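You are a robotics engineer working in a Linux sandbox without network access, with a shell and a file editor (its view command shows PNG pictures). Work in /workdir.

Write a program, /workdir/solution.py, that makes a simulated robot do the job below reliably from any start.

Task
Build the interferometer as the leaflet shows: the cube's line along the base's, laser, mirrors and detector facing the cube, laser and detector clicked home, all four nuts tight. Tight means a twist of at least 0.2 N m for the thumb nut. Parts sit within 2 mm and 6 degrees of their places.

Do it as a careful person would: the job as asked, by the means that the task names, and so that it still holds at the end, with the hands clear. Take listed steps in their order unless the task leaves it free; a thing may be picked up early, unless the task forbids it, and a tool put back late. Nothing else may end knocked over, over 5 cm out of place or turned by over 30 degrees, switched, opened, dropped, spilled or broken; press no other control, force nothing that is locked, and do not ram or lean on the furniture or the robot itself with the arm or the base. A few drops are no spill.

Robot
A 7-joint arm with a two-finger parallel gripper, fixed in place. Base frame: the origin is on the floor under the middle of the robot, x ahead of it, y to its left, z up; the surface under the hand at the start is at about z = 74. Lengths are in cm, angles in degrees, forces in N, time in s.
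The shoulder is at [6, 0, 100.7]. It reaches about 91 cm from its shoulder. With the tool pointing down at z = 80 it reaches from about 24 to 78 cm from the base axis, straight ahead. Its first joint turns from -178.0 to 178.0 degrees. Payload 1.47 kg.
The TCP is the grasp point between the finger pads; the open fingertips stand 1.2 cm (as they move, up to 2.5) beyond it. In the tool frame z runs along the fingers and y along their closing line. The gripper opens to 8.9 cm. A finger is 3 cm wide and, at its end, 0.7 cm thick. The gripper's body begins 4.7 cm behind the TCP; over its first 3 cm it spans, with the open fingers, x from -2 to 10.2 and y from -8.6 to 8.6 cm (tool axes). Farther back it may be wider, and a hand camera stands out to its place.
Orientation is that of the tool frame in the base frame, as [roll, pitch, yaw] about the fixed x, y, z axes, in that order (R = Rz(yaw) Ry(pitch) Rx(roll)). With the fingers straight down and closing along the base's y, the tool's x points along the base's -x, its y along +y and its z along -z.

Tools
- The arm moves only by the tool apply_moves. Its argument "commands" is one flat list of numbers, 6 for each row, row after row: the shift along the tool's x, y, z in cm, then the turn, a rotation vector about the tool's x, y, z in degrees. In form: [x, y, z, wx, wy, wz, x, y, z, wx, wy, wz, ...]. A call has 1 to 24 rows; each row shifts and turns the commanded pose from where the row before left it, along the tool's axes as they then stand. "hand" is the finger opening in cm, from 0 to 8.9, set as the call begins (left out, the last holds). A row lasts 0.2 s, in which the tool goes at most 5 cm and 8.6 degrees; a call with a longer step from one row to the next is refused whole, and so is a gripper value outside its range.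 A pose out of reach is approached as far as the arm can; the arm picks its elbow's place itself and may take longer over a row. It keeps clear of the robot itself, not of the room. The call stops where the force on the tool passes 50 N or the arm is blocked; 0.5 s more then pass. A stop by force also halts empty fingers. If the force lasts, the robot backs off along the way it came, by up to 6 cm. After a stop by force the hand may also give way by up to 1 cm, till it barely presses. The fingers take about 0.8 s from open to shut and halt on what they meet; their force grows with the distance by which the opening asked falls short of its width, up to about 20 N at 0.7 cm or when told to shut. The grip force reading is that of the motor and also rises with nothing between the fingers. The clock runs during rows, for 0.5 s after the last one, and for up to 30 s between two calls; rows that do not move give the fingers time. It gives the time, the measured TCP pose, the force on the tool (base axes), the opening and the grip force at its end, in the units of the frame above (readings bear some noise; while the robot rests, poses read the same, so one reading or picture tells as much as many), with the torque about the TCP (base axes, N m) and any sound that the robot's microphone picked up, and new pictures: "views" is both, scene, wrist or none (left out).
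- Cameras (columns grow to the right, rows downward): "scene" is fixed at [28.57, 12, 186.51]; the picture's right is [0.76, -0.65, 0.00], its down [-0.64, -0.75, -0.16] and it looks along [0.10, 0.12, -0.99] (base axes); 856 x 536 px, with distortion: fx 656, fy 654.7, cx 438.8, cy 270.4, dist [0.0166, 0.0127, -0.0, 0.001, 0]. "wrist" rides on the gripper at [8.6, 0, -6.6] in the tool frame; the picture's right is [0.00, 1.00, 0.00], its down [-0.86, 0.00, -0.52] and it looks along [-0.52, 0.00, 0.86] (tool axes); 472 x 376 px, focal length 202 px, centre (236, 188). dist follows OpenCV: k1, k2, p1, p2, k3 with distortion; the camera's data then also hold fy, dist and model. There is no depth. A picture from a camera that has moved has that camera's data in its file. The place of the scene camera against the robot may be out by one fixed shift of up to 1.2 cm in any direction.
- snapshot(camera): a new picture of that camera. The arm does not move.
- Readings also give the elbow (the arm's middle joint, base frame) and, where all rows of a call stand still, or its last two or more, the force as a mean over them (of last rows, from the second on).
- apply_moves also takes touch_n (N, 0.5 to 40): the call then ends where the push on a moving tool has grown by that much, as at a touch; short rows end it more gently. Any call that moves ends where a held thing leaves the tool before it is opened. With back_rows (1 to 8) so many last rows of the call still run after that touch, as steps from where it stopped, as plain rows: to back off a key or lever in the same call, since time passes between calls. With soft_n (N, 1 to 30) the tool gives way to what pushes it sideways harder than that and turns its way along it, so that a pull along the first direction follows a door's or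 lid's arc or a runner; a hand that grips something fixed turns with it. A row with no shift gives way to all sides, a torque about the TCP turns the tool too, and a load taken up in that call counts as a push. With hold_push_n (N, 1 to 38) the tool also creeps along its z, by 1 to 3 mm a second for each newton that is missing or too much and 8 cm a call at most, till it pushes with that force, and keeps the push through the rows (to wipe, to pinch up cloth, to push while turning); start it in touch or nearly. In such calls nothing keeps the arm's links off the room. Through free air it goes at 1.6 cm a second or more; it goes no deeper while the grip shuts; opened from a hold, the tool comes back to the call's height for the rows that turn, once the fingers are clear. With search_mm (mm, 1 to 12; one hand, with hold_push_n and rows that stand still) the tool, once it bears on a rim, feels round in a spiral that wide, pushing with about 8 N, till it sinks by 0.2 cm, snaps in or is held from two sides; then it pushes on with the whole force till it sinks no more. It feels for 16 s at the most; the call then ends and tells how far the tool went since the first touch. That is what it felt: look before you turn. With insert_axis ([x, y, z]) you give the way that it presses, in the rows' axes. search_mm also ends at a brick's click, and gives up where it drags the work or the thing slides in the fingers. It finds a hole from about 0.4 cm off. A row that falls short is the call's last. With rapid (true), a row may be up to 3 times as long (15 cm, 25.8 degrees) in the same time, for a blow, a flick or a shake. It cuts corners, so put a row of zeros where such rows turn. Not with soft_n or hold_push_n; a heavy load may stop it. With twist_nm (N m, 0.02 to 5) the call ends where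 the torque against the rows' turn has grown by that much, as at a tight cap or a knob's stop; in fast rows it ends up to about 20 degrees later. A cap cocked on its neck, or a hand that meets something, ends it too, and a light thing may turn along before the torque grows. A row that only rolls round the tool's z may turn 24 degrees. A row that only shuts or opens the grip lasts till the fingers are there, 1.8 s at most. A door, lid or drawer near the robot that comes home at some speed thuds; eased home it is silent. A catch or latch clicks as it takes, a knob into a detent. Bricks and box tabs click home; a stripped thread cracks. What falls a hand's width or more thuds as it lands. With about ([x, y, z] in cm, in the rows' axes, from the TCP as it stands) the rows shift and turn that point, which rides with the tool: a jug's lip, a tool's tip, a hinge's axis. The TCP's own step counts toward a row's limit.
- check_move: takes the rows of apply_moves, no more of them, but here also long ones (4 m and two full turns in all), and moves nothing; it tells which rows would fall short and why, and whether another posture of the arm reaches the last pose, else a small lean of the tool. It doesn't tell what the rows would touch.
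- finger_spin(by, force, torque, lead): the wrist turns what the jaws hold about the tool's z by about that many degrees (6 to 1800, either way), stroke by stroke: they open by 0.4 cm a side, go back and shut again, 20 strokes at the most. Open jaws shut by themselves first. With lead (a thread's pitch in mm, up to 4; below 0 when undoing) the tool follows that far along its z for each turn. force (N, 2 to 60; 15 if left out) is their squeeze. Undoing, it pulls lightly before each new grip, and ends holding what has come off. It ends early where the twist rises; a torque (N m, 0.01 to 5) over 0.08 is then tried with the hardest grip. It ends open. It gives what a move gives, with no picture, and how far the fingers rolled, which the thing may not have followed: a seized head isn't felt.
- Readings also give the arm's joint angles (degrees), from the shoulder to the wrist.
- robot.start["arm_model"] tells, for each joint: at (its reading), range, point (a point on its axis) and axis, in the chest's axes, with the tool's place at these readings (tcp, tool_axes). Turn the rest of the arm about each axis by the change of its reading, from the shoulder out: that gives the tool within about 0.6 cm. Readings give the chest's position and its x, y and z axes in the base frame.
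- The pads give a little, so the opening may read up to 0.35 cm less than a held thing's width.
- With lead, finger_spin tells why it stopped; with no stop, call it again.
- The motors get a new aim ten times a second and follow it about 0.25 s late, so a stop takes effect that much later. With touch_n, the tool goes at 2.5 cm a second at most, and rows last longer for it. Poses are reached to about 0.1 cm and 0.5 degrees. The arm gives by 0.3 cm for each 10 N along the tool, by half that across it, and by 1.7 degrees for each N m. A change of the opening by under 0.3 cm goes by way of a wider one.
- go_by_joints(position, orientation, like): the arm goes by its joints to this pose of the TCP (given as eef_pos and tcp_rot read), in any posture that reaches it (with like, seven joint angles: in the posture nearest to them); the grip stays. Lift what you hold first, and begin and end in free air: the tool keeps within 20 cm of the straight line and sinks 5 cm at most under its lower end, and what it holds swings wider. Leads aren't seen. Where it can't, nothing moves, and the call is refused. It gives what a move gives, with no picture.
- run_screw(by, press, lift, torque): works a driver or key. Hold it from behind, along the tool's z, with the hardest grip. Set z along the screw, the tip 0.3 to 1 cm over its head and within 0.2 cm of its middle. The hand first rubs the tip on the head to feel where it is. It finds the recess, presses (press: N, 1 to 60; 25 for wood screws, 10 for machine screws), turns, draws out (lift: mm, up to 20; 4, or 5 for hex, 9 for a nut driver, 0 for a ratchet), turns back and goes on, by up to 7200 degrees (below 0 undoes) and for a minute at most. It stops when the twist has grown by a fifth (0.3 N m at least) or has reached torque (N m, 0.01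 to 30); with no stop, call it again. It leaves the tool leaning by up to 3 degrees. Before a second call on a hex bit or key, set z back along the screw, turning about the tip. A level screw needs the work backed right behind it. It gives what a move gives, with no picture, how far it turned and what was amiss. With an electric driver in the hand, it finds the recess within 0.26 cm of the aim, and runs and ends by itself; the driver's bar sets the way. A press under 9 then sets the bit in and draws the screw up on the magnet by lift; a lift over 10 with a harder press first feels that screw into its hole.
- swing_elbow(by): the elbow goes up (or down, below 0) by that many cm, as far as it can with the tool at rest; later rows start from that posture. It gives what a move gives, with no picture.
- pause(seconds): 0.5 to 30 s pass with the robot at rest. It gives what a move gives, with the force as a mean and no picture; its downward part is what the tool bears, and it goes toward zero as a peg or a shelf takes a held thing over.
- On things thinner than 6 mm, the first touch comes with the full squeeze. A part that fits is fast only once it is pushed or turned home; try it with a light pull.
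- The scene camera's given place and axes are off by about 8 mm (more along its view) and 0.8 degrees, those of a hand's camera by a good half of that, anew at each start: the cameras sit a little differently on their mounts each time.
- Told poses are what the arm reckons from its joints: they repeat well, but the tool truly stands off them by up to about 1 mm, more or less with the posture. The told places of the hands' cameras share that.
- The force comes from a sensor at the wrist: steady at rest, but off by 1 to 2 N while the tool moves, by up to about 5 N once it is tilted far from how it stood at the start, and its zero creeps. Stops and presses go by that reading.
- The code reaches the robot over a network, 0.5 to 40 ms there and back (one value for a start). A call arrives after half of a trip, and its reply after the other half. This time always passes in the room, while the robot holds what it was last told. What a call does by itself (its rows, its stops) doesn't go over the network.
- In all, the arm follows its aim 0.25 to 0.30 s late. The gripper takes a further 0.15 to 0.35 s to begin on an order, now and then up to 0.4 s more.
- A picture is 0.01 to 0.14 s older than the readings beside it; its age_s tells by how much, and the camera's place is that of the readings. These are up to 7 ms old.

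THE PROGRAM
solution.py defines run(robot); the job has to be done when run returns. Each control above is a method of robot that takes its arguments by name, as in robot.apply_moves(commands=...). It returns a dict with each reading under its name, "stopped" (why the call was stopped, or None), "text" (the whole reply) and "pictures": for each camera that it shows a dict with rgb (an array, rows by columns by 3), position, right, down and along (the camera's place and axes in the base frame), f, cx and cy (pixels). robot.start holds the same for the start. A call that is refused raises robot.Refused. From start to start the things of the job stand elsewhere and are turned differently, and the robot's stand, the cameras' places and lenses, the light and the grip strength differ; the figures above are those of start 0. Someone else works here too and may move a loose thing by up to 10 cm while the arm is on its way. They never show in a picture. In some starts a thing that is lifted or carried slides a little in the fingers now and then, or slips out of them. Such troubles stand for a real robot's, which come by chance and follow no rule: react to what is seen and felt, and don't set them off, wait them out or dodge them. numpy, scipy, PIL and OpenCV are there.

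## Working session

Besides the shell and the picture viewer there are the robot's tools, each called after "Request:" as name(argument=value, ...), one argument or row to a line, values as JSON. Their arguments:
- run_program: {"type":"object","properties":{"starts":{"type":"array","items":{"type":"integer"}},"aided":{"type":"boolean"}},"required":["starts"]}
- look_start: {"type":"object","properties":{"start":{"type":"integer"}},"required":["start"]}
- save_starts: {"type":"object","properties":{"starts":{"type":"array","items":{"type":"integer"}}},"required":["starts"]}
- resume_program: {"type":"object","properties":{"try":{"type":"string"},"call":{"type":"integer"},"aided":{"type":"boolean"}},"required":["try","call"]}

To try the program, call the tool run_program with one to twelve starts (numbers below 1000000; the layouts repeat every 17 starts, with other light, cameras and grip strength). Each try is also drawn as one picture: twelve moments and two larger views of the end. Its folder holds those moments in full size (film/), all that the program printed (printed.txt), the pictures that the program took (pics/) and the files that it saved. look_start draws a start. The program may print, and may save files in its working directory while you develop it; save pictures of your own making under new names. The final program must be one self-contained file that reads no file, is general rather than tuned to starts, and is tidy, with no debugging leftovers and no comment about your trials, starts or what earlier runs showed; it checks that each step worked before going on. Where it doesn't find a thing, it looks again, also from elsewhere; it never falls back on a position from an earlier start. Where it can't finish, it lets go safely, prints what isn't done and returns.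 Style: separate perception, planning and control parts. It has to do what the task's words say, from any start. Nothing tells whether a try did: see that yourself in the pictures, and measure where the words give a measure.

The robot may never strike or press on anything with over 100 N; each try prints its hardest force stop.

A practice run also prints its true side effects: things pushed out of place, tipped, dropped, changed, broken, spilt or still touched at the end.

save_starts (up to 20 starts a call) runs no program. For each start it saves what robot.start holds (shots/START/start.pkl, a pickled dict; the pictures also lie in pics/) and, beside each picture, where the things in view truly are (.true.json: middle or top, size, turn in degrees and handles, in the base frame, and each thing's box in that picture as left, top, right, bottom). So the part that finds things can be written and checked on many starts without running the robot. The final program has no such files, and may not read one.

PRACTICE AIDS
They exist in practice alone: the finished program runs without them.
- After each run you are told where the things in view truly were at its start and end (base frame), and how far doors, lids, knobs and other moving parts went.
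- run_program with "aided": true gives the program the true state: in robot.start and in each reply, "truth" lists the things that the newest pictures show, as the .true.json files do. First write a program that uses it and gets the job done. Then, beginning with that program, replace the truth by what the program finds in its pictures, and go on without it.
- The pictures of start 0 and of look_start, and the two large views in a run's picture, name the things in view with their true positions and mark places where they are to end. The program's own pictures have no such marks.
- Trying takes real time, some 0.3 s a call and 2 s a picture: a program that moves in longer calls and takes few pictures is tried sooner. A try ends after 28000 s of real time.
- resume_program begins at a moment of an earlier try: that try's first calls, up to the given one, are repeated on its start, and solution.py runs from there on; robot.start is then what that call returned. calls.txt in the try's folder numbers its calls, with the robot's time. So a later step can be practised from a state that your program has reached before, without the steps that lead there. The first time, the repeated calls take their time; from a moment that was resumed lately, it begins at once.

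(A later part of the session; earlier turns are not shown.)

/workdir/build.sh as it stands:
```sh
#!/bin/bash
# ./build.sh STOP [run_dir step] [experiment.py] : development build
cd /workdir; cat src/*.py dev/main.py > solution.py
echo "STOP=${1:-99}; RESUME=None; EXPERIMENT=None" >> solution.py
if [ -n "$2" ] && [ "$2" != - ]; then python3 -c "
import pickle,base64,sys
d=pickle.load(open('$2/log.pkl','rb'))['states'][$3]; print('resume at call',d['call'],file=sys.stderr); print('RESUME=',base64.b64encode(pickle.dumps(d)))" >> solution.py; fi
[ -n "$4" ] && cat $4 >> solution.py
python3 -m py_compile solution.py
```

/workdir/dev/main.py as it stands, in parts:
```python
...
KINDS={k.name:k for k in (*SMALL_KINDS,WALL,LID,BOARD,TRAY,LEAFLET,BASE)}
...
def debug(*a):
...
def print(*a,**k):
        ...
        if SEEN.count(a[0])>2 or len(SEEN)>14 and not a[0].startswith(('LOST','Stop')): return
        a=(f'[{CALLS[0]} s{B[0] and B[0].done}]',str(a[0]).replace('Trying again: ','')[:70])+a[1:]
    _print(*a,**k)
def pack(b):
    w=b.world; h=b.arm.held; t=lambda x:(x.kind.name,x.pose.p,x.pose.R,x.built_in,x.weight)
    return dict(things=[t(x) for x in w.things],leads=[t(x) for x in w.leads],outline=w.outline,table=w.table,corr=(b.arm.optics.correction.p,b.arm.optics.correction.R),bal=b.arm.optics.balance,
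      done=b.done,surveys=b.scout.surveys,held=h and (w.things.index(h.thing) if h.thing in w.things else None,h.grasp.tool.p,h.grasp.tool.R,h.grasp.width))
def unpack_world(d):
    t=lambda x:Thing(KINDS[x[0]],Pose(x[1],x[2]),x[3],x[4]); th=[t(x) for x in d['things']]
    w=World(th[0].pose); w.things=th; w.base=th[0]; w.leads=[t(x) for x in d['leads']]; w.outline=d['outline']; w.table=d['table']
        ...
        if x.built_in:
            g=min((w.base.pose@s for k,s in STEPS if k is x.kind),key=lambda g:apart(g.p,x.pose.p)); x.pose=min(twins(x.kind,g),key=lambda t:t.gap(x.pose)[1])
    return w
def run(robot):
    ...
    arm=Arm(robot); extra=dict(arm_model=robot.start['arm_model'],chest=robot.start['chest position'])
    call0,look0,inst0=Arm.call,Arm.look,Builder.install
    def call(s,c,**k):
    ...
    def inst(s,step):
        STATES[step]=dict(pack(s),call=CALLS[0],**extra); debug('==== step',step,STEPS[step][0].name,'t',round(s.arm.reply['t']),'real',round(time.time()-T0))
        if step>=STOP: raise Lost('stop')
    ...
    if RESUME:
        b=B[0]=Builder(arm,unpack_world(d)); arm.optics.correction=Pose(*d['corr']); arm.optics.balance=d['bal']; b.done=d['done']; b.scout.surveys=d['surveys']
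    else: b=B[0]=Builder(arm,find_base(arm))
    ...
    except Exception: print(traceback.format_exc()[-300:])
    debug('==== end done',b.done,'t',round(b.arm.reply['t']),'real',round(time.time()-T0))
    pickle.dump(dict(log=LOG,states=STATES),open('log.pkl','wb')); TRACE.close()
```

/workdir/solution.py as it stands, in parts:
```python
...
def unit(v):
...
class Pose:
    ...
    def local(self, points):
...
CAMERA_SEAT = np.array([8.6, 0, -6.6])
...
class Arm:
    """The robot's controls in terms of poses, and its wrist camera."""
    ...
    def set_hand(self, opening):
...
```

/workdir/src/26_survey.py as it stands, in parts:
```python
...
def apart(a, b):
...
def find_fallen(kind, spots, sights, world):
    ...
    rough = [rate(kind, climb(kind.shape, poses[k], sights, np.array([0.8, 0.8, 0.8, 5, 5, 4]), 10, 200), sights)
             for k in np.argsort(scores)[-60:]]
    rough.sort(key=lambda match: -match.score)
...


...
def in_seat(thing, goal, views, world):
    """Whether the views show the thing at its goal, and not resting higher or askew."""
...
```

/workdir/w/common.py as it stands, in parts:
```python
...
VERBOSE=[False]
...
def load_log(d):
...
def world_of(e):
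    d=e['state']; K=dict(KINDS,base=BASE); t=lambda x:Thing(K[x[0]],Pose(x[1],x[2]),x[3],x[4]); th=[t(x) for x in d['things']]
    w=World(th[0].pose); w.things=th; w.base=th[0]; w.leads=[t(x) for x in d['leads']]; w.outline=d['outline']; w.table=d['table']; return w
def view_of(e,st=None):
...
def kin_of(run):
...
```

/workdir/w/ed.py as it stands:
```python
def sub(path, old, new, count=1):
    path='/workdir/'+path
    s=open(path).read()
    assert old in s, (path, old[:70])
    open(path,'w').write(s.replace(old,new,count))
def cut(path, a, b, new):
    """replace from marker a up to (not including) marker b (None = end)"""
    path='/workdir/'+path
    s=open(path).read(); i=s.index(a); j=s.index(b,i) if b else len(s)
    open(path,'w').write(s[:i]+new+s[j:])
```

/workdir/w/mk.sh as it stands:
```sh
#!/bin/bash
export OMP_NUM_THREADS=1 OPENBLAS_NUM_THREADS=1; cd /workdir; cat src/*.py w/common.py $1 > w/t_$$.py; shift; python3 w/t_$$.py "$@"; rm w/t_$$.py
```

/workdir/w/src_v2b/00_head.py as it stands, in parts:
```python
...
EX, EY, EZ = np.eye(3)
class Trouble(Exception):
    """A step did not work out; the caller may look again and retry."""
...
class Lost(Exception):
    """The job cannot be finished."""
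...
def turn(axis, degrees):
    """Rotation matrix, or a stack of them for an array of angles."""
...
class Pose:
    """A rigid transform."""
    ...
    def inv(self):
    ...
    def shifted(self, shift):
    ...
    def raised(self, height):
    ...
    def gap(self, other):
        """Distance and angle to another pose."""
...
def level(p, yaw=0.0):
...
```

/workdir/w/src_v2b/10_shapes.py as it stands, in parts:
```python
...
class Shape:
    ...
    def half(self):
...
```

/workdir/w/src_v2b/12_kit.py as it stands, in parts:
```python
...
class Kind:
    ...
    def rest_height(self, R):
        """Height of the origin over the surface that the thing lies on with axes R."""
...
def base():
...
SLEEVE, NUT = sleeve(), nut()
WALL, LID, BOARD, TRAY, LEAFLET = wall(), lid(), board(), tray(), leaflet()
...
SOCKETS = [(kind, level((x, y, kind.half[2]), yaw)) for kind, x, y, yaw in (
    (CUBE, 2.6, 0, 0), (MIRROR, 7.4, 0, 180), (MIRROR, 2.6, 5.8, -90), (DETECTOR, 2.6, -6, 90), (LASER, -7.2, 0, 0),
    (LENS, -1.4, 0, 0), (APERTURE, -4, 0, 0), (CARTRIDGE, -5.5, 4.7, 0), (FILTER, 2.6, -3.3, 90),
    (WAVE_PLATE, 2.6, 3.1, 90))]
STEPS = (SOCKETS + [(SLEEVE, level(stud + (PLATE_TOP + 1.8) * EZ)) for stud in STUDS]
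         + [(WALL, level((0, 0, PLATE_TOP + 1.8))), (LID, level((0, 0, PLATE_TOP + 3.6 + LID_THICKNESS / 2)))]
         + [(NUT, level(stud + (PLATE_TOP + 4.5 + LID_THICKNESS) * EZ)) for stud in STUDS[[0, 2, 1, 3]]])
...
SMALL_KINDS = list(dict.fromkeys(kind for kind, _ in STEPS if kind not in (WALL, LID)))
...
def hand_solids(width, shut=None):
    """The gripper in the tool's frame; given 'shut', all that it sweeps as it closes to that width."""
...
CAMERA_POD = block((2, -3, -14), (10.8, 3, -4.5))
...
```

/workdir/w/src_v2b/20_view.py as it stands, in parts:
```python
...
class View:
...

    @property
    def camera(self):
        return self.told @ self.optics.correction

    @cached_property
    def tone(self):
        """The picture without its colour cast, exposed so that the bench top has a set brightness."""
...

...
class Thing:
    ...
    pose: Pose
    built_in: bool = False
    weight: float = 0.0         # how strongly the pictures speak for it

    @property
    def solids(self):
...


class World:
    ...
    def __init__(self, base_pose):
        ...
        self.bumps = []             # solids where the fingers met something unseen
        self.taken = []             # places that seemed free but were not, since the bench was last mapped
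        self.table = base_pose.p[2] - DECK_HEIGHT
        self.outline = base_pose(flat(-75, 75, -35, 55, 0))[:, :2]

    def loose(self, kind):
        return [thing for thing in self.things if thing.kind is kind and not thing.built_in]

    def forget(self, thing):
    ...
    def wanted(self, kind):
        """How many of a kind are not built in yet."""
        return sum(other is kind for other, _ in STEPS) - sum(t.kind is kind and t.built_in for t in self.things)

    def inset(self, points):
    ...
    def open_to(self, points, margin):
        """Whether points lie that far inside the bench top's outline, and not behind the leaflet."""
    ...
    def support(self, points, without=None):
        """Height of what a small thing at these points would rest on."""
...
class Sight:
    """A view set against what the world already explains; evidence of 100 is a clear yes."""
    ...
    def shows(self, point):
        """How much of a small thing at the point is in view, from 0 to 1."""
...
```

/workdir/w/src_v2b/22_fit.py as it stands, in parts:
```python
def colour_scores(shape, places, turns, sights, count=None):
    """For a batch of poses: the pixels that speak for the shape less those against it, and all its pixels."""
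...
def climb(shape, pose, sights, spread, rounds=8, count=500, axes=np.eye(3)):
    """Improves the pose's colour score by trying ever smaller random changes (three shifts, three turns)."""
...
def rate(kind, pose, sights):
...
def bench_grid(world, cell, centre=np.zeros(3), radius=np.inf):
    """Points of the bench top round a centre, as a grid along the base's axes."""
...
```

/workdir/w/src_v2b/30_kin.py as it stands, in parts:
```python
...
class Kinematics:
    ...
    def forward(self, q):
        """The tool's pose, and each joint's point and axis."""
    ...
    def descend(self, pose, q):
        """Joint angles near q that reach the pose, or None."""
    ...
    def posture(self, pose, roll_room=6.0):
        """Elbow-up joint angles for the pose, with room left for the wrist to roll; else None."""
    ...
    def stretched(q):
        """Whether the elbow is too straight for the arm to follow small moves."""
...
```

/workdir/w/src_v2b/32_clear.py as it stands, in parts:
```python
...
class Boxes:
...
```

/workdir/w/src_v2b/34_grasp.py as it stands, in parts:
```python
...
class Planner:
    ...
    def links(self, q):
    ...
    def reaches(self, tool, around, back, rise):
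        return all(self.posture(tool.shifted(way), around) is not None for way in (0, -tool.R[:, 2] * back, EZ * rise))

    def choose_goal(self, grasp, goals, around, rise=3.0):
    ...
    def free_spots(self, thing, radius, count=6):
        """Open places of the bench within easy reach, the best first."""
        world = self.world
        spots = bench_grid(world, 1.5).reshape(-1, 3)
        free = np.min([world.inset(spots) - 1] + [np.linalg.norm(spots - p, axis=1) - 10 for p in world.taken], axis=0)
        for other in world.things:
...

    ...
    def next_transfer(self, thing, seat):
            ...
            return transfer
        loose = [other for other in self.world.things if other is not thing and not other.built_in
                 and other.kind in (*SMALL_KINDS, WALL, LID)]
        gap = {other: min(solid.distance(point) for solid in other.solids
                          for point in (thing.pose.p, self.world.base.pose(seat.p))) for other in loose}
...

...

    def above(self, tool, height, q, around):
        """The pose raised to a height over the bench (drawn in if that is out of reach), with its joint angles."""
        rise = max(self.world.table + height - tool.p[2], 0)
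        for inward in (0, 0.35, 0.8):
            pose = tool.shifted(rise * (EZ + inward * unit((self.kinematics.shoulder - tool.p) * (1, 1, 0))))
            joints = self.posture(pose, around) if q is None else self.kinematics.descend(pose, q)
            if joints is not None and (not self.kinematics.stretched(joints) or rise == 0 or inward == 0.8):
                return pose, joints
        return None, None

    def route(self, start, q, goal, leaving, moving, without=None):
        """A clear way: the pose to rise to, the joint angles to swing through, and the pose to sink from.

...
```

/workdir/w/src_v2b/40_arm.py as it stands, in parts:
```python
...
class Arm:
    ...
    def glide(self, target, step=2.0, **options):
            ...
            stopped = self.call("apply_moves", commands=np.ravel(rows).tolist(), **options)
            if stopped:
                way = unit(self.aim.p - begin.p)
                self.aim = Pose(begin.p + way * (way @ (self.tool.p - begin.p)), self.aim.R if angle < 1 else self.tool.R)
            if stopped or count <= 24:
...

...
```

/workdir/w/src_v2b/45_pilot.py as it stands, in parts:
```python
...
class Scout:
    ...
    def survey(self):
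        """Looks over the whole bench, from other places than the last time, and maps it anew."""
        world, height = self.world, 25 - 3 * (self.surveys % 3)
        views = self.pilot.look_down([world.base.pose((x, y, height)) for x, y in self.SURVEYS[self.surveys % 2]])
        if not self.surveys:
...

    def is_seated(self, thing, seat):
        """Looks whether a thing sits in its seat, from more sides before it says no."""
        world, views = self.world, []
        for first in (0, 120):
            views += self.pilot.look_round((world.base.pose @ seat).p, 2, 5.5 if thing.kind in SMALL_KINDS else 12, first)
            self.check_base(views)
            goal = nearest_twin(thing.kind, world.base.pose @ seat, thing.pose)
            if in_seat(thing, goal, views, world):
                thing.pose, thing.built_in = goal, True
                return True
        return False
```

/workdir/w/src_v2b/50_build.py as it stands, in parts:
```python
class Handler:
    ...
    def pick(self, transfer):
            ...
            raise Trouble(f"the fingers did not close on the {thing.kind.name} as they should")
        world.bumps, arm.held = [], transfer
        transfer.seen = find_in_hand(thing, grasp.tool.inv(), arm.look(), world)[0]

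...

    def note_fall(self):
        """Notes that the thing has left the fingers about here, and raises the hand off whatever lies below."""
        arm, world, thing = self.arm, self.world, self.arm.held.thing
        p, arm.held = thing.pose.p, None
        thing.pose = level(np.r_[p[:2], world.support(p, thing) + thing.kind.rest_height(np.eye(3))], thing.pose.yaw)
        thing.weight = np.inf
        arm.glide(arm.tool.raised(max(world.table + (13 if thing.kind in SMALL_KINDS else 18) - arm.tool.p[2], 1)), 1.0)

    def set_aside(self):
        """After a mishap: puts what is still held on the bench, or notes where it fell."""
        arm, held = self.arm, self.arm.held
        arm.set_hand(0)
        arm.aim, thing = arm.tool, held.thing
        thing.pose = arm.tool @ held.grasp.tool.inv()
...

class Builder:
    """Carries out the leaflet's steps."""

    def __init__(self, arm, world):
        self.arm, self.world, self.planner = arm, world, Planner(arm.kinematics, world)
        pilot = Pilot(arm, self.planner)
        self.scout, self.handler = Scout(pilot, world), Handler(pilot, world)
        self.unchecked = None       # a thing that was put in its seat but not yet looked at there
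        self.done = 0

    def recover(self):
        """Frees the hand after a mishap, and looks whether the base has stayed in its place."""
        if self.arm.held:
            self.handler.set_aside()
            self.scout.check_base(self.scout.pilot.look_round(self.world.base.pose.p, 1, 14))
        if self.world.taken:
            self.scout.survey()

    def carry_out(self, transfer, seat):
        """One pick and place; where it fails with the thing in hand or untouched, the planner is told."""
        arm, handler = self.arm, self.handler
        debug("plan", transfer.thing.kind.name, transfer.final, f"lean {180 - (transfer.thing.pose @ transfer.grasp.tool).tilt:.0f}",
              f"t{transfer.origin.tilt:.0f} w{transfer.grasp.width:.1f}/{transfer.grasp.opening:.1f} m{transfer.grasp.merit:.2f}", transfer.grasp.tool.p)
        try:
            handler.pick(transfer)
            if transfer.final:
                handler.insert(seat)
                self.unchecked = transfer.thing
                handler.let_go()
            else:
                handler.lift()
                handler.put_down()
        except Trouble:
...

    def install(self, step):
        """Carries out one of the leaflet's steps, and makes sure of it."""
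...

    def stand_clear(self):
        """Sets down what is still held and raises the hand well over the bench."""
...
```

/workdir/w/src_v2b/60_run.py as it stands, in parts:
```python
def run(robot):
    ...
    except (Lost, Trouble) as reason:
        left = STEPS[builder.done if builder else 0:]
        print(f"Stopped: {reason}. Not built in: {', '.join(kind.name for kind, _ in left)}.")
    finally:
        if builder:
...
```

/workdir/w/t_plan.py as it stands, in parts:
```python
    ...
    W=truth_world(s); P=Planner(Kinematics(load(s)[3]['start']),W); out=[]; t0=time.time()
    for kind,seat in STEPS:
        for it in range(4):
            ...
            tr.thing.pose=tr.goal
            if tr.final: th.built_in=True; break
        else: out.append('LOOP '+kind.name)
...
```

View /workdir/w/m.png

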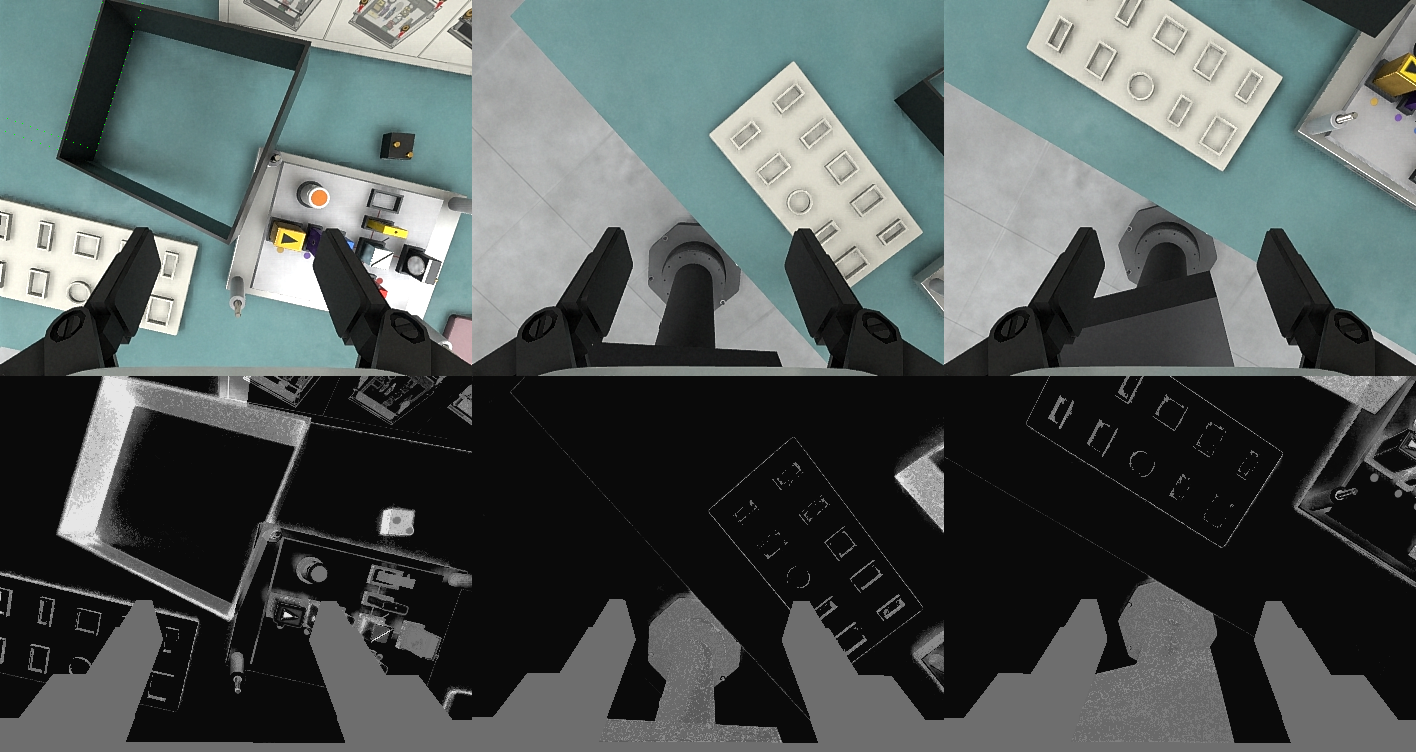

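```bash
cd /workdir && cat > w/t1.py <<'E'
VERBOSE[0]=False
L=load_log('018_start44'); sv=[e for e in L if 'look_down' in e['tag'] and e['call']>620]
for es in (sv[:11],sv[11:26],sv[26:41]):
    W=world_of(sv[0]); views=[view_of(e) for e in es]
    W.things=[t for t in W.things if t.built_in or t is W.base or t.kind in (TRAY,LEAFLET,BOARD)]
    sights=[Sight(v,W) for v in views]; kind=WALL
    spots = bench_grid(W, 1.8).reshape(-1, 3); spots=spots[W.open_to(spots,2)]
    leans = [np.eye(3)] + [turn(axis, angle) for axis in turn(EZ, np.arange(0, 360, 45)) @ EX for angle in (9, 18, 28, 40)]
    rests = [(R, kind.rest_height(R)) for R in leans] + [(np.eye(3), kind.half[2] + top) for top in (2.5, 4.6, 6.6)]
    S,P,Rs=[],[],[]
    for (lean, height), spin in itertools.product(rests, turn(EZ, np.arange(0, kind.period, 8))):
        places, R = spots + height * EZ, spin @ lean
        score, seen = colour_scores(kind.shape, places, np.tile(R, (len(places), 1, 1)), sights, 60)
        S.append(score+0.3*seen);P.append(places);Rs.append(R)
    S=np.array(S)
    for nm,cand in (('ori',[(o,S[o].argmax()) for o in np.argsort(-S.max(1))[:60]]),('spot',[(S[:,k].argmax(),k) for k in np.argsort(-S.max(0))[:60]])):
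        t=time.time()
        rough=[rate(kind, climb(kind.shape, Pose(P[o][k],Rs[o]), sights, np.array([0.8, 0.8, 0.8, 5, 5, 4]), 10, 200), sights) for o,k in cand]
        print(nm,[(i,round(m.score)) for i,m in enumerate(rough) if np.linalg.norm(m.pose.p-(35.2,57.3,78.4))<1.5],sorted([round(m.score) for m in rough])[::-1][:10],round(time.time()-t))
E
timeout 570 w/mk.sh w/t1.py
```

```text
ori [(53, 9003)] [9003, 5730, 4544, 4337, 4337, 4261, 4254, 4184, 4136, 4057] 1
spot [(32, 9003), (39, 7626), (44, 3559)] [9003, 7626, 6136, 5730, 5078, 4845, 4606, 4527, 4254, 4179] 1
ori [(30, 34944), (32, 30922), (36, -1229), (49, -127), (55, 33684)] [34944, 33684, 30922, 3438, 1066, 0, -127, -505, -1143, -1229] 1
spot [(35, 34944), (54, -127)] [34944, 3438, 1906, 1066, -127, -129, -505, -1143, -3654, -3900] 1
ori [(0, 16270), (1, 16870), (4, 16138), (5, 16252), (6, 16494), (7, -5413), (8, 15530), (9, 15747), (10, -4277), (11, -3799), (12, 12311), (14, 12761), (16, 16275), (17, -4773), (18, -3309), (19, 10251), (20, -4422), (23, 16991), (24, 17021), (26, 17039), (28, 15930), (29, 15133), (30, 17003), (31, 14438), (34, 13865), (38, -3426), (40, 16798), (42, -2745), (43, 14131), (44, 13651), (46, 15848), (47, 9996), (48, 14035), (51, 16405), (54, -3135), (55, 15900), (56, -5199), (57, 4646), (59, -4203)] [17039, 17021, 17003, 16991, 16870, 16798, 16494, 16405, 16275, 16270] 1
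spot [(0, 16270), (1, 16282), (2, -3799), (4, 10251), (9, 8080), (14, 15968), (18, 13761), (19, -10402), (22, 7008), (43, -7649), (46, -676)] [16282, 16270, 15968, 13761, 10251, 8080, 7008, 3506, 2107, 299] 1
```

```bash
cd /workdir && grep -n "built_in" src/*.py && PYTHONPATH=w python3 - <<'E'
from ed import *
sub('src/26_survey.py','for k in np.argsort(scores)[-60:]]','for k in np.argsort(scores)[-250:]]')
sub('src/20_view.py','''    built_in: bool = False
    weight: float = 0.0         # how strongly the pictures speak for it

''','''    step: int = None            # the leaflet's step that it was built in with
    weight: float = 0.0         # how strongly the pictures speak for it

    @property
    def built_in(self):
        return self.step is not None

''')
sub('src/20_view.py','''    def loose(self, kind):
''','''    @property
    def open_steps(self):
        return [step for step in range(len(STEPS)) if all(thing.step != step for thing in self.things)]

    def loose(self, kind):
''')
sub('src/20_view.py','''        self.taken = []             # places that seemed free but were not, since the bench was last mapped
''','''        self.taken = []             # places where something unknown lies, till the bench is mapped again
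''')
sub('src/20_view.py','''        return sum(other is kind for other, _ in STEPS) - sum(t.kind is kind and t.built_in for t in self.things)
''','''        return sum(STEPS[step][0] is kind for step in self.open_steps)
''')
sub('src/40_arm.py','''        if stopped:
            raise Trouble(f"a swing ended early: {stopped}")
''','''        if stopped or (self.held and not self.holding):
            raise Trouble(f"a swing was broken off: {stopped or 'the fingers are empty'}")
''')
sub('src/34_grasp.py','''        loose = [other for other in self.world.things if other is not thing and not other.built_in
                 and other.kind in (*SMALL_KINDS, WALL, LID)]
''','''        loose = [other for other in self.world.things if other is not thing and other.kind in (*SMALL_KINDS, WALL, LID)
                 and (not other.built_in or other.kind is WALL and thing.kind in SMALL_KINDS and thing.kind is not NUT)]
''')
sub('src/45_pilot.py','''        world, height = self.world, 25 - 3 * (self.surveys % 3)
''','''        world = self.world
        height = 25 - 3 * (self.surveys % 3) * ({WALL, LID} <= {thing.kind for thing in world.things})
''')
cut('src/45_pilot.py','    def is_seated(self',None,'''    def is_seated(self, thing, seat):
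        """Looks whether a thing sits in its seat, from more sides before it says no."""
        world, views = self.world, []
        for first in (0, 120):
            views += self.pilot.look_round((world.base.pose @ seat).p, 2, 5.5 if thing.kind in SMALL_KINDS else 12, first)
            self.check_base(views)
            goal = nearest_twin(thing.kind, world.base.pose @ seat, thing.pose)
            if in_seat(thing, goal, views, world):
                thing.pose = goal
                return True
        return False

    def strays(self):
        """Those of the parts built into the sockets that are seen to be no longer there."""
        world = self.world
        views = self.pilot.look_round(world.base.pose.raised(1.4).p, 3, 12)
        self.check_base(views)
        parts = [thing for thing in world.things if thing.built_in and thing.step < len(SOCKETS)]
        return [part for part in parts if any(Sight(view, world, [part]).shows(part.pose.p) > 0.5 for view in views)
                and not in_seat(part, part.pose, views, world) and not self.is_seated(part, STEPS[part.step][1])]
''')
sub('src/50_build.py','''        world.bumps, arm.held = [], transfer
''','''        world.bumps, arm.held, thing.step = [], transfer, None
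''')
cut('src/50_build.py','    def note_fall(self)','    def set_aside','''    def note_fall(self):
        """Notes that the thing has left the fingers about here, and raises the hand off whatever lies below."""
        arm, world, thing = self.arm, self.world, self.arm.held.thing
        p, arm.held = thing.pose.p, None
        if thing.kind in SMALL_KINDS:
            thing.pose = level(np.r_[p[:2], world.support(p) + thing.kind.rest_height(np.eye(3))], thing.pose.yaw)
            thing.weight = np.inf
        else:
            world.forget(thing)
            world.taken.append(p)
        arm.glide(arm.tool.raised(max(world.table + (13 if thing.kind in SMALL_KINDS else 18) - arm.tool.p[2], 1)), 1.0)

''')
cut('src/50_build.py','class Builder:','    def carry_out','''class Builder:
    """Carries out the leaflet's steps."""

    ATTEMPTS = 16       # for each step

    def __init__(self, arm, world):
        self.arm, self.world, self.planner = arm, world, Planner(arm.kinematics, world)
        pilot = Pilot(arm, self.planner)
        self.scout, self.handler = Scout(pilot, world), Handler(pilot, world)
        self.unchecked = None       # a thing that was put in its seat but not yet looked at there
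        self.shaken = False         # whether there was a mishap since the built-in parts were last looked over

    def recover(self):
        """Frees the hand after a mishap, and looks where things have got to."""
        mishap = self.arm.held is not None
        if mishap:
            self.shaken = True
            self.handler.set_aside()
        if self.world.taken:
            self.scout.survey()
        if mishap:
            self.scout.check_base(self.scout.pilot.look_round(self.world.base.pose.p, 1, 14))

    def look_over(self):
        """Makes sure that what was built in is still in its place; the steps of any strays are open again."""
        strays, self.shaken = self.scout.strays(), False
        for thing in strays:
            thing.step = None
        if strays:
            raise Trouble(f"out of place: {', '.join(thing.kind.name for thing in strays)}")

''')
cut('src/50_build.py','    def install(self, step)','    def stand_clear','''    def attempt(self, step):
        """Brings the thing for one of the leaflet's steps nearer its seat; once it is seen there, the step is done."""
        kind, seat = STEPS[step]
        if not self.unchecked:
            transfer = self.planner.next_transfer(self.scout.locate(kind, seat), seat)
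            if transfer.final and (kind in (WALL, LID) or self.shaken and kind is not NUT):
                self.look_over()
            self.carry_out(transfer, seat)
        if self.unchecked:
            thing, seated = self.unchecked, self.scout.is_seated(self.unchecked, seat)
            self.unchecked = None
            if not seated:
                raise Trouble(f"the {kind.name} does not sit right")
            thing.step, self.planner.mishaps = step, []

    def build(self):
        while self.scout.surveys < 2 and not {WALL, LID, LEAFLET} <= {thing.kind for thing in self.world.things}:
            self.scout.survey()
        attempts = [0] * len(STEPS)
        while self.world.open_steps:
            step = self.world.open_steps[0]
            attempts[step] += 1
            if attempts[step] > self.ATTEMPTS:
                raise Lost(f"the {STEPS[step][0].name} could not be built in")
            try:
                self.recover()
                self.attempt(step)
            except Trouble as trouble:
                print(f"Trying again: {trouble}.")

''')
sub('src/60_run.py','''        left = STEPS[builder.done if builder else 0:]
        print(f"Stopped: {reason}. Not built in: {', '.join(kind.name for kind, _ in left)}.")
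''','''        left = builder.world.open_steps if builder else range(len(STEPS))
        print(f"Stopped: {reason}. Not built in: {', '.join(STEPS[step][0].name for step in left)}.")
''')
# dev harness
s=open('dev/main.py').read()
s=s.replace("t=lambda x:(x.kind.name,x.pose.p,x.pose.R,x.built_in,x.weight)","t=lambda x:(x.kind.name,x.pose.p,x.pose.R,x.built_in,x.weight)")
s=s.replace("done=b.done,","done=DONE(b),").replace("s{B[0] and B[0].done}","s{B[0] and DONE(B[0])}")
s=s.replace("def pack(b):","DONE=lambda b:(b.world.open_steps+[20])[0]\ndef pack(b):")
s=s.replace("t=lambda x:Thing(KINDS[x[0]],Pose(x[1],x[2]),x[3],x[4]); th=","t=lambda x:Thing(KINDS[x[0]],Pose(x[1],x[2]),0 if x[3] else None,x[4]); th=")
s=s.replace("g=min((w.base.pose@s for k,s in STEPS if k is x.kind),key=lambda g:apart(g.p,x.pose.p));","x.step=min((n for n,(k,s) in enumerate(STEPS) if k is x.kind),key=lambda n:apart(w.base.pose(STEPS[n][1].p),x.pose.p)); g=w.base.pose@STEPS[x.step][1];")
s=s.replace("Builder.install","Builder.attempt").replace("; b.done=d['done']","").replace("done',b.done,","done',DONE(b),")
s=s.replace("""        STATES[step]=dict(pack(s),call=CALLS[0],**extra); debug(""","""        STATES.setdefault(step,dict(pack(s),call=CALLS[0],**extra)); debug(""")
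open('dev/main.py','w').write(s)
s=open('w/common.py').read()
s=s.replace("""t=lambda x:Thing(K[x[0]],Pose(x[1],x[2]),x[3],x[4]); th=[t(x) for x in d['things']]
""","""t=lambda x:Thing(K[x[0]],Pose(x[1],x[2]),0 if x[3] else None,x[4]); th=[t(x) for x in d['things']]
    for x in th:
        if x.built_in: x.step=min((n for n,(k,s) in enumerate(STEPS) if k is x.kind),key=lambda n:apart(th[0].pose(STEPS[n][1].p),x.pose.p))
""")
open('w/common.py','w').write(s)
sub('w/t_plan.py','for kind,seat in STEPS:','for n,(kind,seat) in enumerate(STEPS):')
sub('w/t_plan.py','th.built_in=True','th.step=n')
E
grep -n "built_in *=\|Thing(" src/*.py
for r in "35 555 562" "57 228 238"; do set -- $r; w/tr.sh 018_start$1 $2 $3 200; echo; done
```

```text
src/20_view.py:119:    built_in: bool = False
src/20_view.py:140:        return [thing for thing in self.things if thing.kind is kind and not thing.built_in]
src/20_view.py:155:        return sum(other is kind for other, _ in STEPS) - sum(t.kind is kind and t.built_in for t in self.things)
src/20_view.py:185:            if thing.built_in:
src/26_survey.py:101:              if thing.kind in SMALL_KINDS and not thing.built_in and apart(thing.pose.p, centre) < radius]
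src/26_survey.py:143:    world.things = [thing for thing in world.things if thing.built_in or thing is world.base]
src/26_survey.py:234:    sights = [Sight(view, world, [thing for thing in world.things if thing.built_in] + [world.base]) for view in views]
src/34_grasp.py:272:        loose = [other for other in self.world.things if other is not thing and not other.built_in
src/45_pilot.py:178:                thing.pose, thing.built_in = goal, True
src/20_view.py:135:        self.base = Thing(BASE, base_pose)
src/26_survey.py:127:            world.things.append(Thing(best.kind, pose, weight=weight_of(*rivals[0])))
src/26_survey.py:130:            world.leads += [Thing(match.kind, match.pose, weight=weight_of(match, near)) for match, near in rivals]
src/26_survey.py:154:                world.things.append(Thing(kind, match.pose))
src/34_grasp.py:262:                           if self.advancing(Thing(thing.kind, pose), seat, around=around, any_will_do=True)])
src/45_pilot.py:12:        load = [CAMERA_POD] + (Thing(held.thing.kind, held.grasp.tool.inv()).solids if held else [])
   # large wall [0.02 0.1  0.01] q0.65 e0.63 t0.0
   # plan wall True lean 12 t0 w0.4/1.4 m0.91 [ 0.29 -7.7   2.06]
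   # PRINT Trying again: no clear way for the arm.

231 402 look<look<pick {'views': 'wrist'} 1 [45.85,12.1,81.9] e [-0.02,-0.03,-0.04] [-0.1,-0.1,-0.1] F [0.11,-0.12,0.09] [0.02,-0.02,-0.03] w 3.6 J4 115 
   # last look [-0.05  0.03 -0.  ] 0.0 q0.73 e0.67
232 404 glide<pick<carry_out {'touch_n': 5} 8 [44.27,11.6,78.25] e [-0.05,-0.01,-0.04] [-0.1,-0.1,-0.1] F [0.0,0,0.1] [0.01,-0.03,-0.01] w 3.6 J4 120 
233 405 set_hand<pick<carry_out {'hand': 0.0} 1 [44.34,11.59,78.31] e [0.02,-0.02,0.02] [0,-0.1,0] F [0.13,-0.23,0.16] [0.03,-0.03,-0.03] w 2.6 J4 120 
   # closed 2.6 2.6 27.6 [0.3,-0.5,0.3]
234 406 look<look<pick {'views': 'wrist'} 1 [44.34,11.59,78.31] e [0.02,-0.02,0.02] [-0.1,-0.1,-0.1] F [0.36,-0.31,0.43] [-0.01,-0.01,-0.02] w 2.6 J4 120 
   # hand ['[ 0.01 -0.    0.02] [-0.02 -1.67  0.02] 0.66','[-0.13  0.03  0.18] [-0.18 -0.04  0.02] 0.65']
235 408 glide<move<lift {'touch_n': 7} 5 [44.36,11.65,80.81] e [0.04,0.04,0.02] [-0.1,-0.1,-0.1] F [0.1,-0.1,0] [0.01,-0.04,-0.02] w 2.6 J4 119 
   # PRINT Trying again: no clear way for the arm.
236 408 set_hand<set_aside<recover {'hand': 0.0} 1 [44.34,11.64,80.77] e [0.02,0.03,-0.02] [-0.1,-0.1,-0.1] F [0.05,-0.17,-0.16] [0.02,-0.02,-0.03] w 2.6 J4 119 
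237 412 glide<set_aside<recover {'touch_n': 7} 16 [44.26,11.61,85.35] e [-0.08,-0.03,0.07] [0.0,0,0] F [0.1,0,-0.2] [0.0,-0.02,-0.02] w 2.6 J4 117 
```

```bash
cd /workdir && cat > w/t1.py <<'E'
def explain(P,start,q,goal,leaving,moving,without=None):
    around, covered = obstacles(P.world, without), P.blanketed(without)
    names=['bench']+[t.kind.name for t in P.world.things if t is not without for s in t.solids]
    for height in (0, 8, 10, 12, 14, 17, 21, 26, 32):
        (risen, first), (sunk, last) = P.above(start, height, q, around), P.above(goal, height, None, around)
        if not(risen and sunk): print(height,'no pose',bool(risen),bool(sunk)); continue
        path = np.linspace(first, last, 2 + int(np.abs(last - first).max() / 3))
        g=np.array([covered.gaps(moving,P.kinematics.forward(j)[0]) for j in path]); l=np.array([around.gaps(P.links(j)) for j in path])
        i,k=np.unravel_index(g.argmin(),g.shape); a,b=np.unravel_index(l.argmin(),l.shape)
        print(height,'leave %.1f'%covered.clearance(leaving,risen),'hand %.1f %s at %d/%d'%(g.min(),names[k],i,len(path)),'links %.1f %s'%(l.min(),names[b]),first.round(),last.round())
L=load_log('018_start57'); e=[e for e in L if e['call']==234][0]; W=world_of(e); K=kin_of('018_start57'); P=Planner(K,W)
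tool=Pose(*e['tool']); th=min(W.things,key=lambda t:np.linalg.norm(t.pose.p-tool.p)); st=W.open_steps[0]; print(th.kind.name,st)
tr=P.next_transfer(th,STEPS[st][1]); print(tr.final,(th.pose@tr.grasp.tool).gap(tool))
start=tool.raised(2.5); goal=(tr.goal@tr.grasp.tool).raised(3.6 if tr.final else 3); load_=[CAMERA_POD]+Thing(th.kind,tr.grasp.tool.inv()).solids; B=Boxes(hand_solids(2.6)+load_)
explain(P,start,K.posture(start),goal,B,B,th)
L=load_log('018_start35'); e=[e for e in L if e['call']<=560][-1]; W=world_of(e); K=kin_of('018_start35'); P=Planner(K,W)
tool=Pose(*e['tool']); th=W.loose(WALL)[0]; tr=P.next_transfer(th,STEPS[14][1]); g=th.pose@tr.grasp.tool; g=g.shifted(-g.R[:,2]*4); print(g.p,tool.p)
explain(P,tool,K.posture(tool),g,Boxes(hand_solids(8.8,1.4)+[CAMERA_POD]),Boxes(hand_solids(1.4)+[CAMERA_POD]))
E
timeout 570 w/mk.sh w/t1.py; cat src/30_kin.py
```

```text
detector 3
True (0.03563736800170695, 0.18124813413695787)
0 leave -1.7 hand -2.8 bench at 17/57 links 3.0 bench [ 17.  19.  -0. 119.  -1.  66.  -1.] [ -1.  -3.  -0. 156.  12.   3. 166.]
8 leave -0.5 hand -2.1 bench at 20/57 links 3.0 bench [ 17.  18.  -0. 119.  -1.  68.  -1.] [ -1.  -3.  -0. 156.  12.   3. 166.]
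10 leave 1.5 hand -0.9 bench at 25/57 links 3.0 bench [ 17.  16.  -0. 118.  -1.  71.  -1.] [ -2.  -3.  -0. 156.  12.   4. 167.]
12 no pose True False
14 no pose True False
17 no pose True False
21 no pose True False
26 no pose True False
32 no pose True False
[34.06 70.05 81.72] [39.36 63.47 88.94]
0 leave 3.0 hand 0.8 bench at 22/23 links 3.0 bench [  62.   45.    0.   67.    0.   55. -100.] [  69.   62.   -0.   50.   -3.   57. -164.]
8 leave 3.0 hand 1.0 bench at 22/23 links 3.0 bench [  62.   45.    0.   67.    0.   55. -100.] [  69.   62.   -0.   49.   -3.   57. -164.]
10 leave 3.0 hand 3.0 bench at 0/23 links 3.0 bench [  62.   45.    0.   67.    0.   55. -100.] [  69.   61.   -0.   48.   -3.   59. -164.]
12 leave 3.0 hand 3.0 bench at 0/23 links 3.0 bench [  62.   45.    0.   67.    0.   55. -100.] [  69.   60.   -0.   46.   -3.   62. -164.]
14 leave 3.0 hand 3.0 bench at 0/23 links 3.0 bench [  62.   45.    0.   67.    0.   55. -100.] [  69.   60.   -0.   44.   -3.   65. -165.]
17 leave 3.0 hand 3.0 bench at 0/23 links 3.0 bench [  62.   45.    0.   65.    0.   58. -100.] [  69.   60.    0.   38.   -3.   70. -165.]
21 leave 3.0 hand 3.0 bench at 0/23 links 3.0 bench [  62.   44.    0.   60.    0.   64. -100.] [  69.   41.    0.   64.   -3.   63. -164.]
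26 leave 3.0 hand 3.0 bench at 0/23 links 3.0 bench [  62.   45.    0.   50.    0.   73. -100.] [  69.   36.    0.   64.   -3.   68. -165.]
32 leave 3.0 hand 3.0 bench at 0/23 links 3.0 bench [  62.   28.    0.   68.    0.   72. -100.] [  69.   32.    0.   61.   -3.   75. -165.]


# ======================================================================================
# Planning
# ======================================================================================

class Kinematics:
    """Forward and inverse kinematics from the robot's own description of its joints."""

    LIMIT_MARGIN = 4.0

    def __init__(self, start):
        model = start["arm_model"]
        self.at = np.array(model["at"], float)
        self.low, self.high = np.array(model["range"], float).T
        chest = np.array(start["chest position"], float)
        self.points = np.array(model["point"], float) + chest
        self.axes = unit(model["axis"])
        self.cross = np.array([np.cross(np.eye(3), a) for a in self.axes])
        self.tool = Pose(np.array(model["tcp"]) + chest,
                         Rotation.from_matrix(np.array(model["tool_axes"]).T).as_matrix())
        self.shoulder = self.points[0]

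    def forward(self, q):
        """The tool's pose, and each joint's point and axis."""
        a = np.radians(q - self.at)[:, None, None]
        turns = np.eye(3) + np.sin(a) * self.cross + (1 - np.cos(a)) * self.cross @ self.cross
        R, t = np.eye(3), np.zeros(3)
        points, axes = np.empty((7, 3)), np.empty((7, 3))
        for j in range(7):
            points[j], axes[j] = R @ self.points[j] + t, R @ self.axes[j]
            R = R @ turns[j]
            t = points[j] - R @ self.points[j]
        return Pose(t, R) @ self.tool, points, axes

    def descend(self, pose, q):
        """Joint angles near q that reach the pose, or None."""
        q = np.array(q, float)
        ease = np.array([1, 1, 0.35, 1, 1, 1, 1])
        last = np.inf
        for step in range(60):
            tool, points, axes = self.forward(q)
            error = np.r_[pose.p - tool.p, 30 * Rotation.from_matrix(pose.R @ tool.R.T).as_rotvec()]
            size = np.linalg.norm(error)
            if size < 0.02:
                return q
            if step > 8 and size > 0.97 * last:
                return None
            last = size
            J = np.vstack([np.cross(axes, tool.p - points).T, 30 * axes.T]) * ease
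            move = np.degrees(ease * (J.T @ np.linalg.solve(J @ J.T + np.eye(6), error)))
            q = np.clip(q + move * min(1, 25 / np.abs(move).max()),
                        self.low + self.LIMIT_MARGIN, self.high - self.LIMIT_MARGIN)
        return None

    def posture(self, pose, roll_room=6.0):
        """Elbow-up joint angles for the pose, with room left for the wrist to roll; else None."""
        wrist = pose.p - 15 * pose.R[:, 2] - self.shoulder
        if np.linalg.norm(wrist) > 78:
            return None
        azimuth = bearing(wrist)
        seed = np.array([azimuth, 20, 0, 90, 0, 70, 0.0])
        flange = self.forward(seed)[0].R
        rolled = flange.T @ swing(pose.R[:, 2], flange[:, 2]) @ pose.R
        seed[6] = np.clip(bearing(rolled[:, 0]), -160, 160)
        q = self.descend(pose, seed)
        if q is None or abs(q[6]) > self.high[6] - roll_room or abs(q[2]) > 30 or self.stretched(q):
            return None
        return q

    @staticmethod
    def stretched(q):
        """Whether the elbow is too straight for the arm to follow small moves."""
        return q[3] < 30 + min(abs(q[4]), 30) / 2

    def camera_at(self, eye, R):
        """A tool pose with these axes that has the camera as near the point as the arm reaches, and its joint angles."""
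        outward = unit((eye - self.shoulder) * (1, 1, 0)) * np.sign(apart(eye, self.shoulder) - 50)
        for back in range(0, 24, 2):
            tool = Pose(eye - back * outward - R @ CAMERA_SEAT, R)
            q = self.posture(tool)
            if q is not None:
                return tool, q
        return None, None

    def azimuth(self, point):
        return bearing(np.asarray(point) - self.shoulder)
```

```bash
cd /workdir && PYTHONPATH=w python3 - <<'E'
from ed import *
cut('src/34_grasp.py','    def above(self','    def route','''    def above(self, tool, height, q, around):
        """The pose raised to a height over the bench (slantwise if that is out of reach), with its joint angles."""
        rise = max(self.world.table + height - tool.p[2], 0)
        for slant in (0, 0.35, 0.8):
            pose = tool.shifted(rise * (EZ + slant * self.kinematics.handier(tool.p)))
            joints = self.posture(pose, around) if q is None else self.kinematics.descend(pose, q)
            if joints is not None and (not self.kinematics.stretched(joints) or rise == 0 or slant == 0.8):
                return pose, joints
        return None, None

''')
cut('src/30_kin.py','    def camera_at','    def azimuth','''    def handier(self, point):
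        """The level direction in which a point comes into easier reach."""
        return unit((self.shoulder - point) * (1, 1, 0)) * np.sign(apart(point, self.shoulder) - 45)

    def camera_at(self, eye, R):
        """A tool pose with these axes that has the camera as near the point as the arm reaches, and its joint angles."""
        for shift in range(0, 24, 2):
            tool = Pose(eye + shift * self.handier(eye) - R @ CAMERA_SEAT, R)
            q = self.posture(tool)
            if q is not None:
                return tool, q
        return None, None

''')
sub('src/30_kin.py','self.shoulder) - 45)','self.shoulder) - 50)')
E
cat > dev/exp_drop.py <<'E'

def EXPERIMENT(b):
    rnd=np.random.default_rng(int(abs(b.world.base.pose.p[0]*1e4)))
    plan={14,15,int(rnd.integers(7,14)),int(rnd.integers(16,20))}; along0=Arm.swing_along
    def along(s,path,end):
        st=DONE(b)
        if s.held and s.held.final and st in plan:
            plan.discard(st); pts=np.array([s.kinematics.forward(q)[0].p for q in path]); d=np.linalg.norm((pts-pts[-1])[:,:2],axis=1)
            k=max(1,int(np.argmin(np.abs(d-rnd.uniform(0,16 if st in(14,15) else 9)))))
            along0(s,path[:k+1],s.kinematics.forward(path[k])[0]); debug('!drop',s.held.thing.kind.name,b.world.base.pose.local((s.tool@s.held.grasp.tool.inv()).p).round(0))
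            s.set_hand(s.width+2); s.set_hand(0); path=path[k:] if k<len(path)-1 else path[k-1:]
        return along0(s,path,end)
    Arm.swing_along=along; b.build()
E
(timeout 570 w/mk.sh w/t_plan.py 0 3 6 9 10 15 16 &  timeout 570 w/mk.sh w/t1.py | head -12; wait); ./build.sh 99 "" "" dev/exp_drop.py; python3 -m pyflakes solution.py | head
```

```text
detector 3
True (0.03563736800170695, 0.18124813413695787)
0 leave -1.7 hand -2.8 bench at 17/57 links 3.0 bench [ 17.  19.  -0. 119.  -1.  66.  -1.] [ -1.  -3.  -0. 156.  12.   3. 166.]
8 leave -0.5 hand -2.1 bench at 20/57 links 3.0 bench [ 17.  18.  -0. 119.  -1.  68.  -1.] [ -1.  -3.  -0. 156.  12.   3. 166.]
10 leave 1.5 hand -0.9 bench at 25/57 links 3.0 bench [ 17.  16.  -0. 118.  -1.  71.  -1.] [ -2.  -3.  -0. 156.  12.   4. 167.]
12 no pose True False
14 no pose True False
17 no pose True False
21 no pose True False
26 no pose True False
32 no pose True False
[34.06 70.05 81.72] [39.36 63.47 88.94]
0 24 mirr 79>0 l55 m-1.8 1s | mirr 83>90 l15 m0.2 4s | mirr 90>0 l36 m-0.7 0s | cart 90>90 l0 m1.7 5s | cart 90>0 l30 m-1.3 0s | filt 90>90 l0 m0.4 4s | filt 90>0 l36 m-2.2 0s | nut 0>0 l24 m-0.5 3s
3 8 
6 16 mirr 79>0 l31 m-2.0 0s | dete 80>0 l36 m-2.2 1s | cart 90>90 l0 m1.7 6s | cart 90>0 l30 m-1.3 0s | nut 0>0 l0 m0.5 0s
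9 11 lens 90>90 l0 m1.2 3s | lens 90>0 l36 m-2.2 0s
10 10 aper 90>0 l36 m-2.2 0s | nut 0>0 l12 m-0.2 2s
15 10 mirr 81>0 l30 m-1.6 0s | nut 0>0 l12 m-0.2 2s
16 8 mirr 90>0 l36 m-1.0 0s | lase 75>0 l56 m-0.3 0s
python3.13: No module named pyflakes
```

```bash
cd /workdir && PYTHONPATH=w python3 - <<'E'
from ed import *
sub('src/34_grasp.py','''        return all(self.posture(tool.shifted(way), around) is not None for way in (0, -tool.R[:, 2] * back, EZ * rise))
''','''        return (all(self.posture(tool.shifted(way), around) is not None for way in (0, -tool.R[:, 2] * back, EZ * rise))
                and self.above(tool.shifted(-tool.R[:, 2] * back), 13, None, around)[0] is not None)
''')
E
(timeout 570 w/mk.sh w/t_plan.py 0 1 2 3 4 5 6 7 8 &  timeout 570 w/mk.sh w/t_plan.py 9 10 11 12 13 14 15 16; wait) | sort -n; ./build.sh 99 "" "" dev/exp_drop.py
```

```text
0 25 mirr 79>0 l55 m-1.8 0s | mirr 83>90 l15 m0.2 4s | mirr 90>0 l36 m-0.7 0s | cart 90>90 l0 m1.7 6s | cart 90>0 l30 m-1.3 0s | filt 90>90 l0 m0.4 4s | filt 90>0 l36 m-2.2 0s | nut 0>0 l24 m-0.5 2s
1 10 nut 0>0 l12 m-0.2 2s
2 12 dete 0>0 l24 m-1.8 1s | nut 0>0 l45 m-2.2 3s | nut 0>0 l0 m0.5 0s
3 8 
4 16 mirr 90>90 l12 m-0.3 5s | mirr 90>0 l30 m-0.8 0s | cart 90>0 l30 m-2.5 0s | wall 0>0 l24 m0.4 1s | nut 0>0 l24 m-0.5 3s | nut 0>0 l0 m0.5 0s
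5 25 lens 90>90 l12 m0.8 10s | lens 90>0 l30 m-0.5 0s | wave 90>0 l36 m-2.2 0s | nut 0>0 l12 m0.1 2s | nut 0>0 l12 m0.1 2s | nut 0>0 l0 m0.0 2s
6 15 mirr 79>0 l31 m-2.0 0s | dete 80>0 l36 m-2.2 1s | cart 90>90 l0 m1.7 6s | cart 90>0 l30 m-1.3 0s | nut 0>0 l0 m0.5 0s
7 10 wall 0>0 l24 m0.4 1s | nut 0>0 l12 m0.1 2s
8 8 filt 90>0 l36 m-2.2 0s
9 11 lens 90>90 l0 m1.2 3s | lens 90>0 l36 m-2.2 0s
10 10 aper 90>0 l36 m-2.2 0s | nut 0>0 l12 m-0.2 2s
11 19 mirr 0>0 l12 m1.3 0s | aper 90>90 l0 m1.2 5s | aper 90>0 l36 m-2.2 0s | lid 0>0 l34 m0.2 3s | nut 0>0 l12 m0.1 2s | nut 0>0 l12 m0.1 2s | nut 0>0 l0 m0.8 0s
12 19 mirr 90>90 l12 m0.2 4s | mirr 90>0 l30 m-1.1 0s | lid 0>0 l34 m0.2 3s | nut 0>0 l12 m0.1 2s | nut 0>0 l12 m0.1 2s
13 10 nut 0>0 l0 m0.0 2s
14 17 filt 90>90 l0 m1.2 5s | filt 90>0 l62 m-2.5 0s | nut 0>0 l0 m0.0 2s | nut 0>0 l12 m-0.2 2s
15 11 mirr 81>0 l30 m-1.6 0s | nut 0>0 l12 m-0.2 3s
16 8 mirr 90>0 l36 m-1.0 0s | lase 75>0 l56 m-0.3 0s
```

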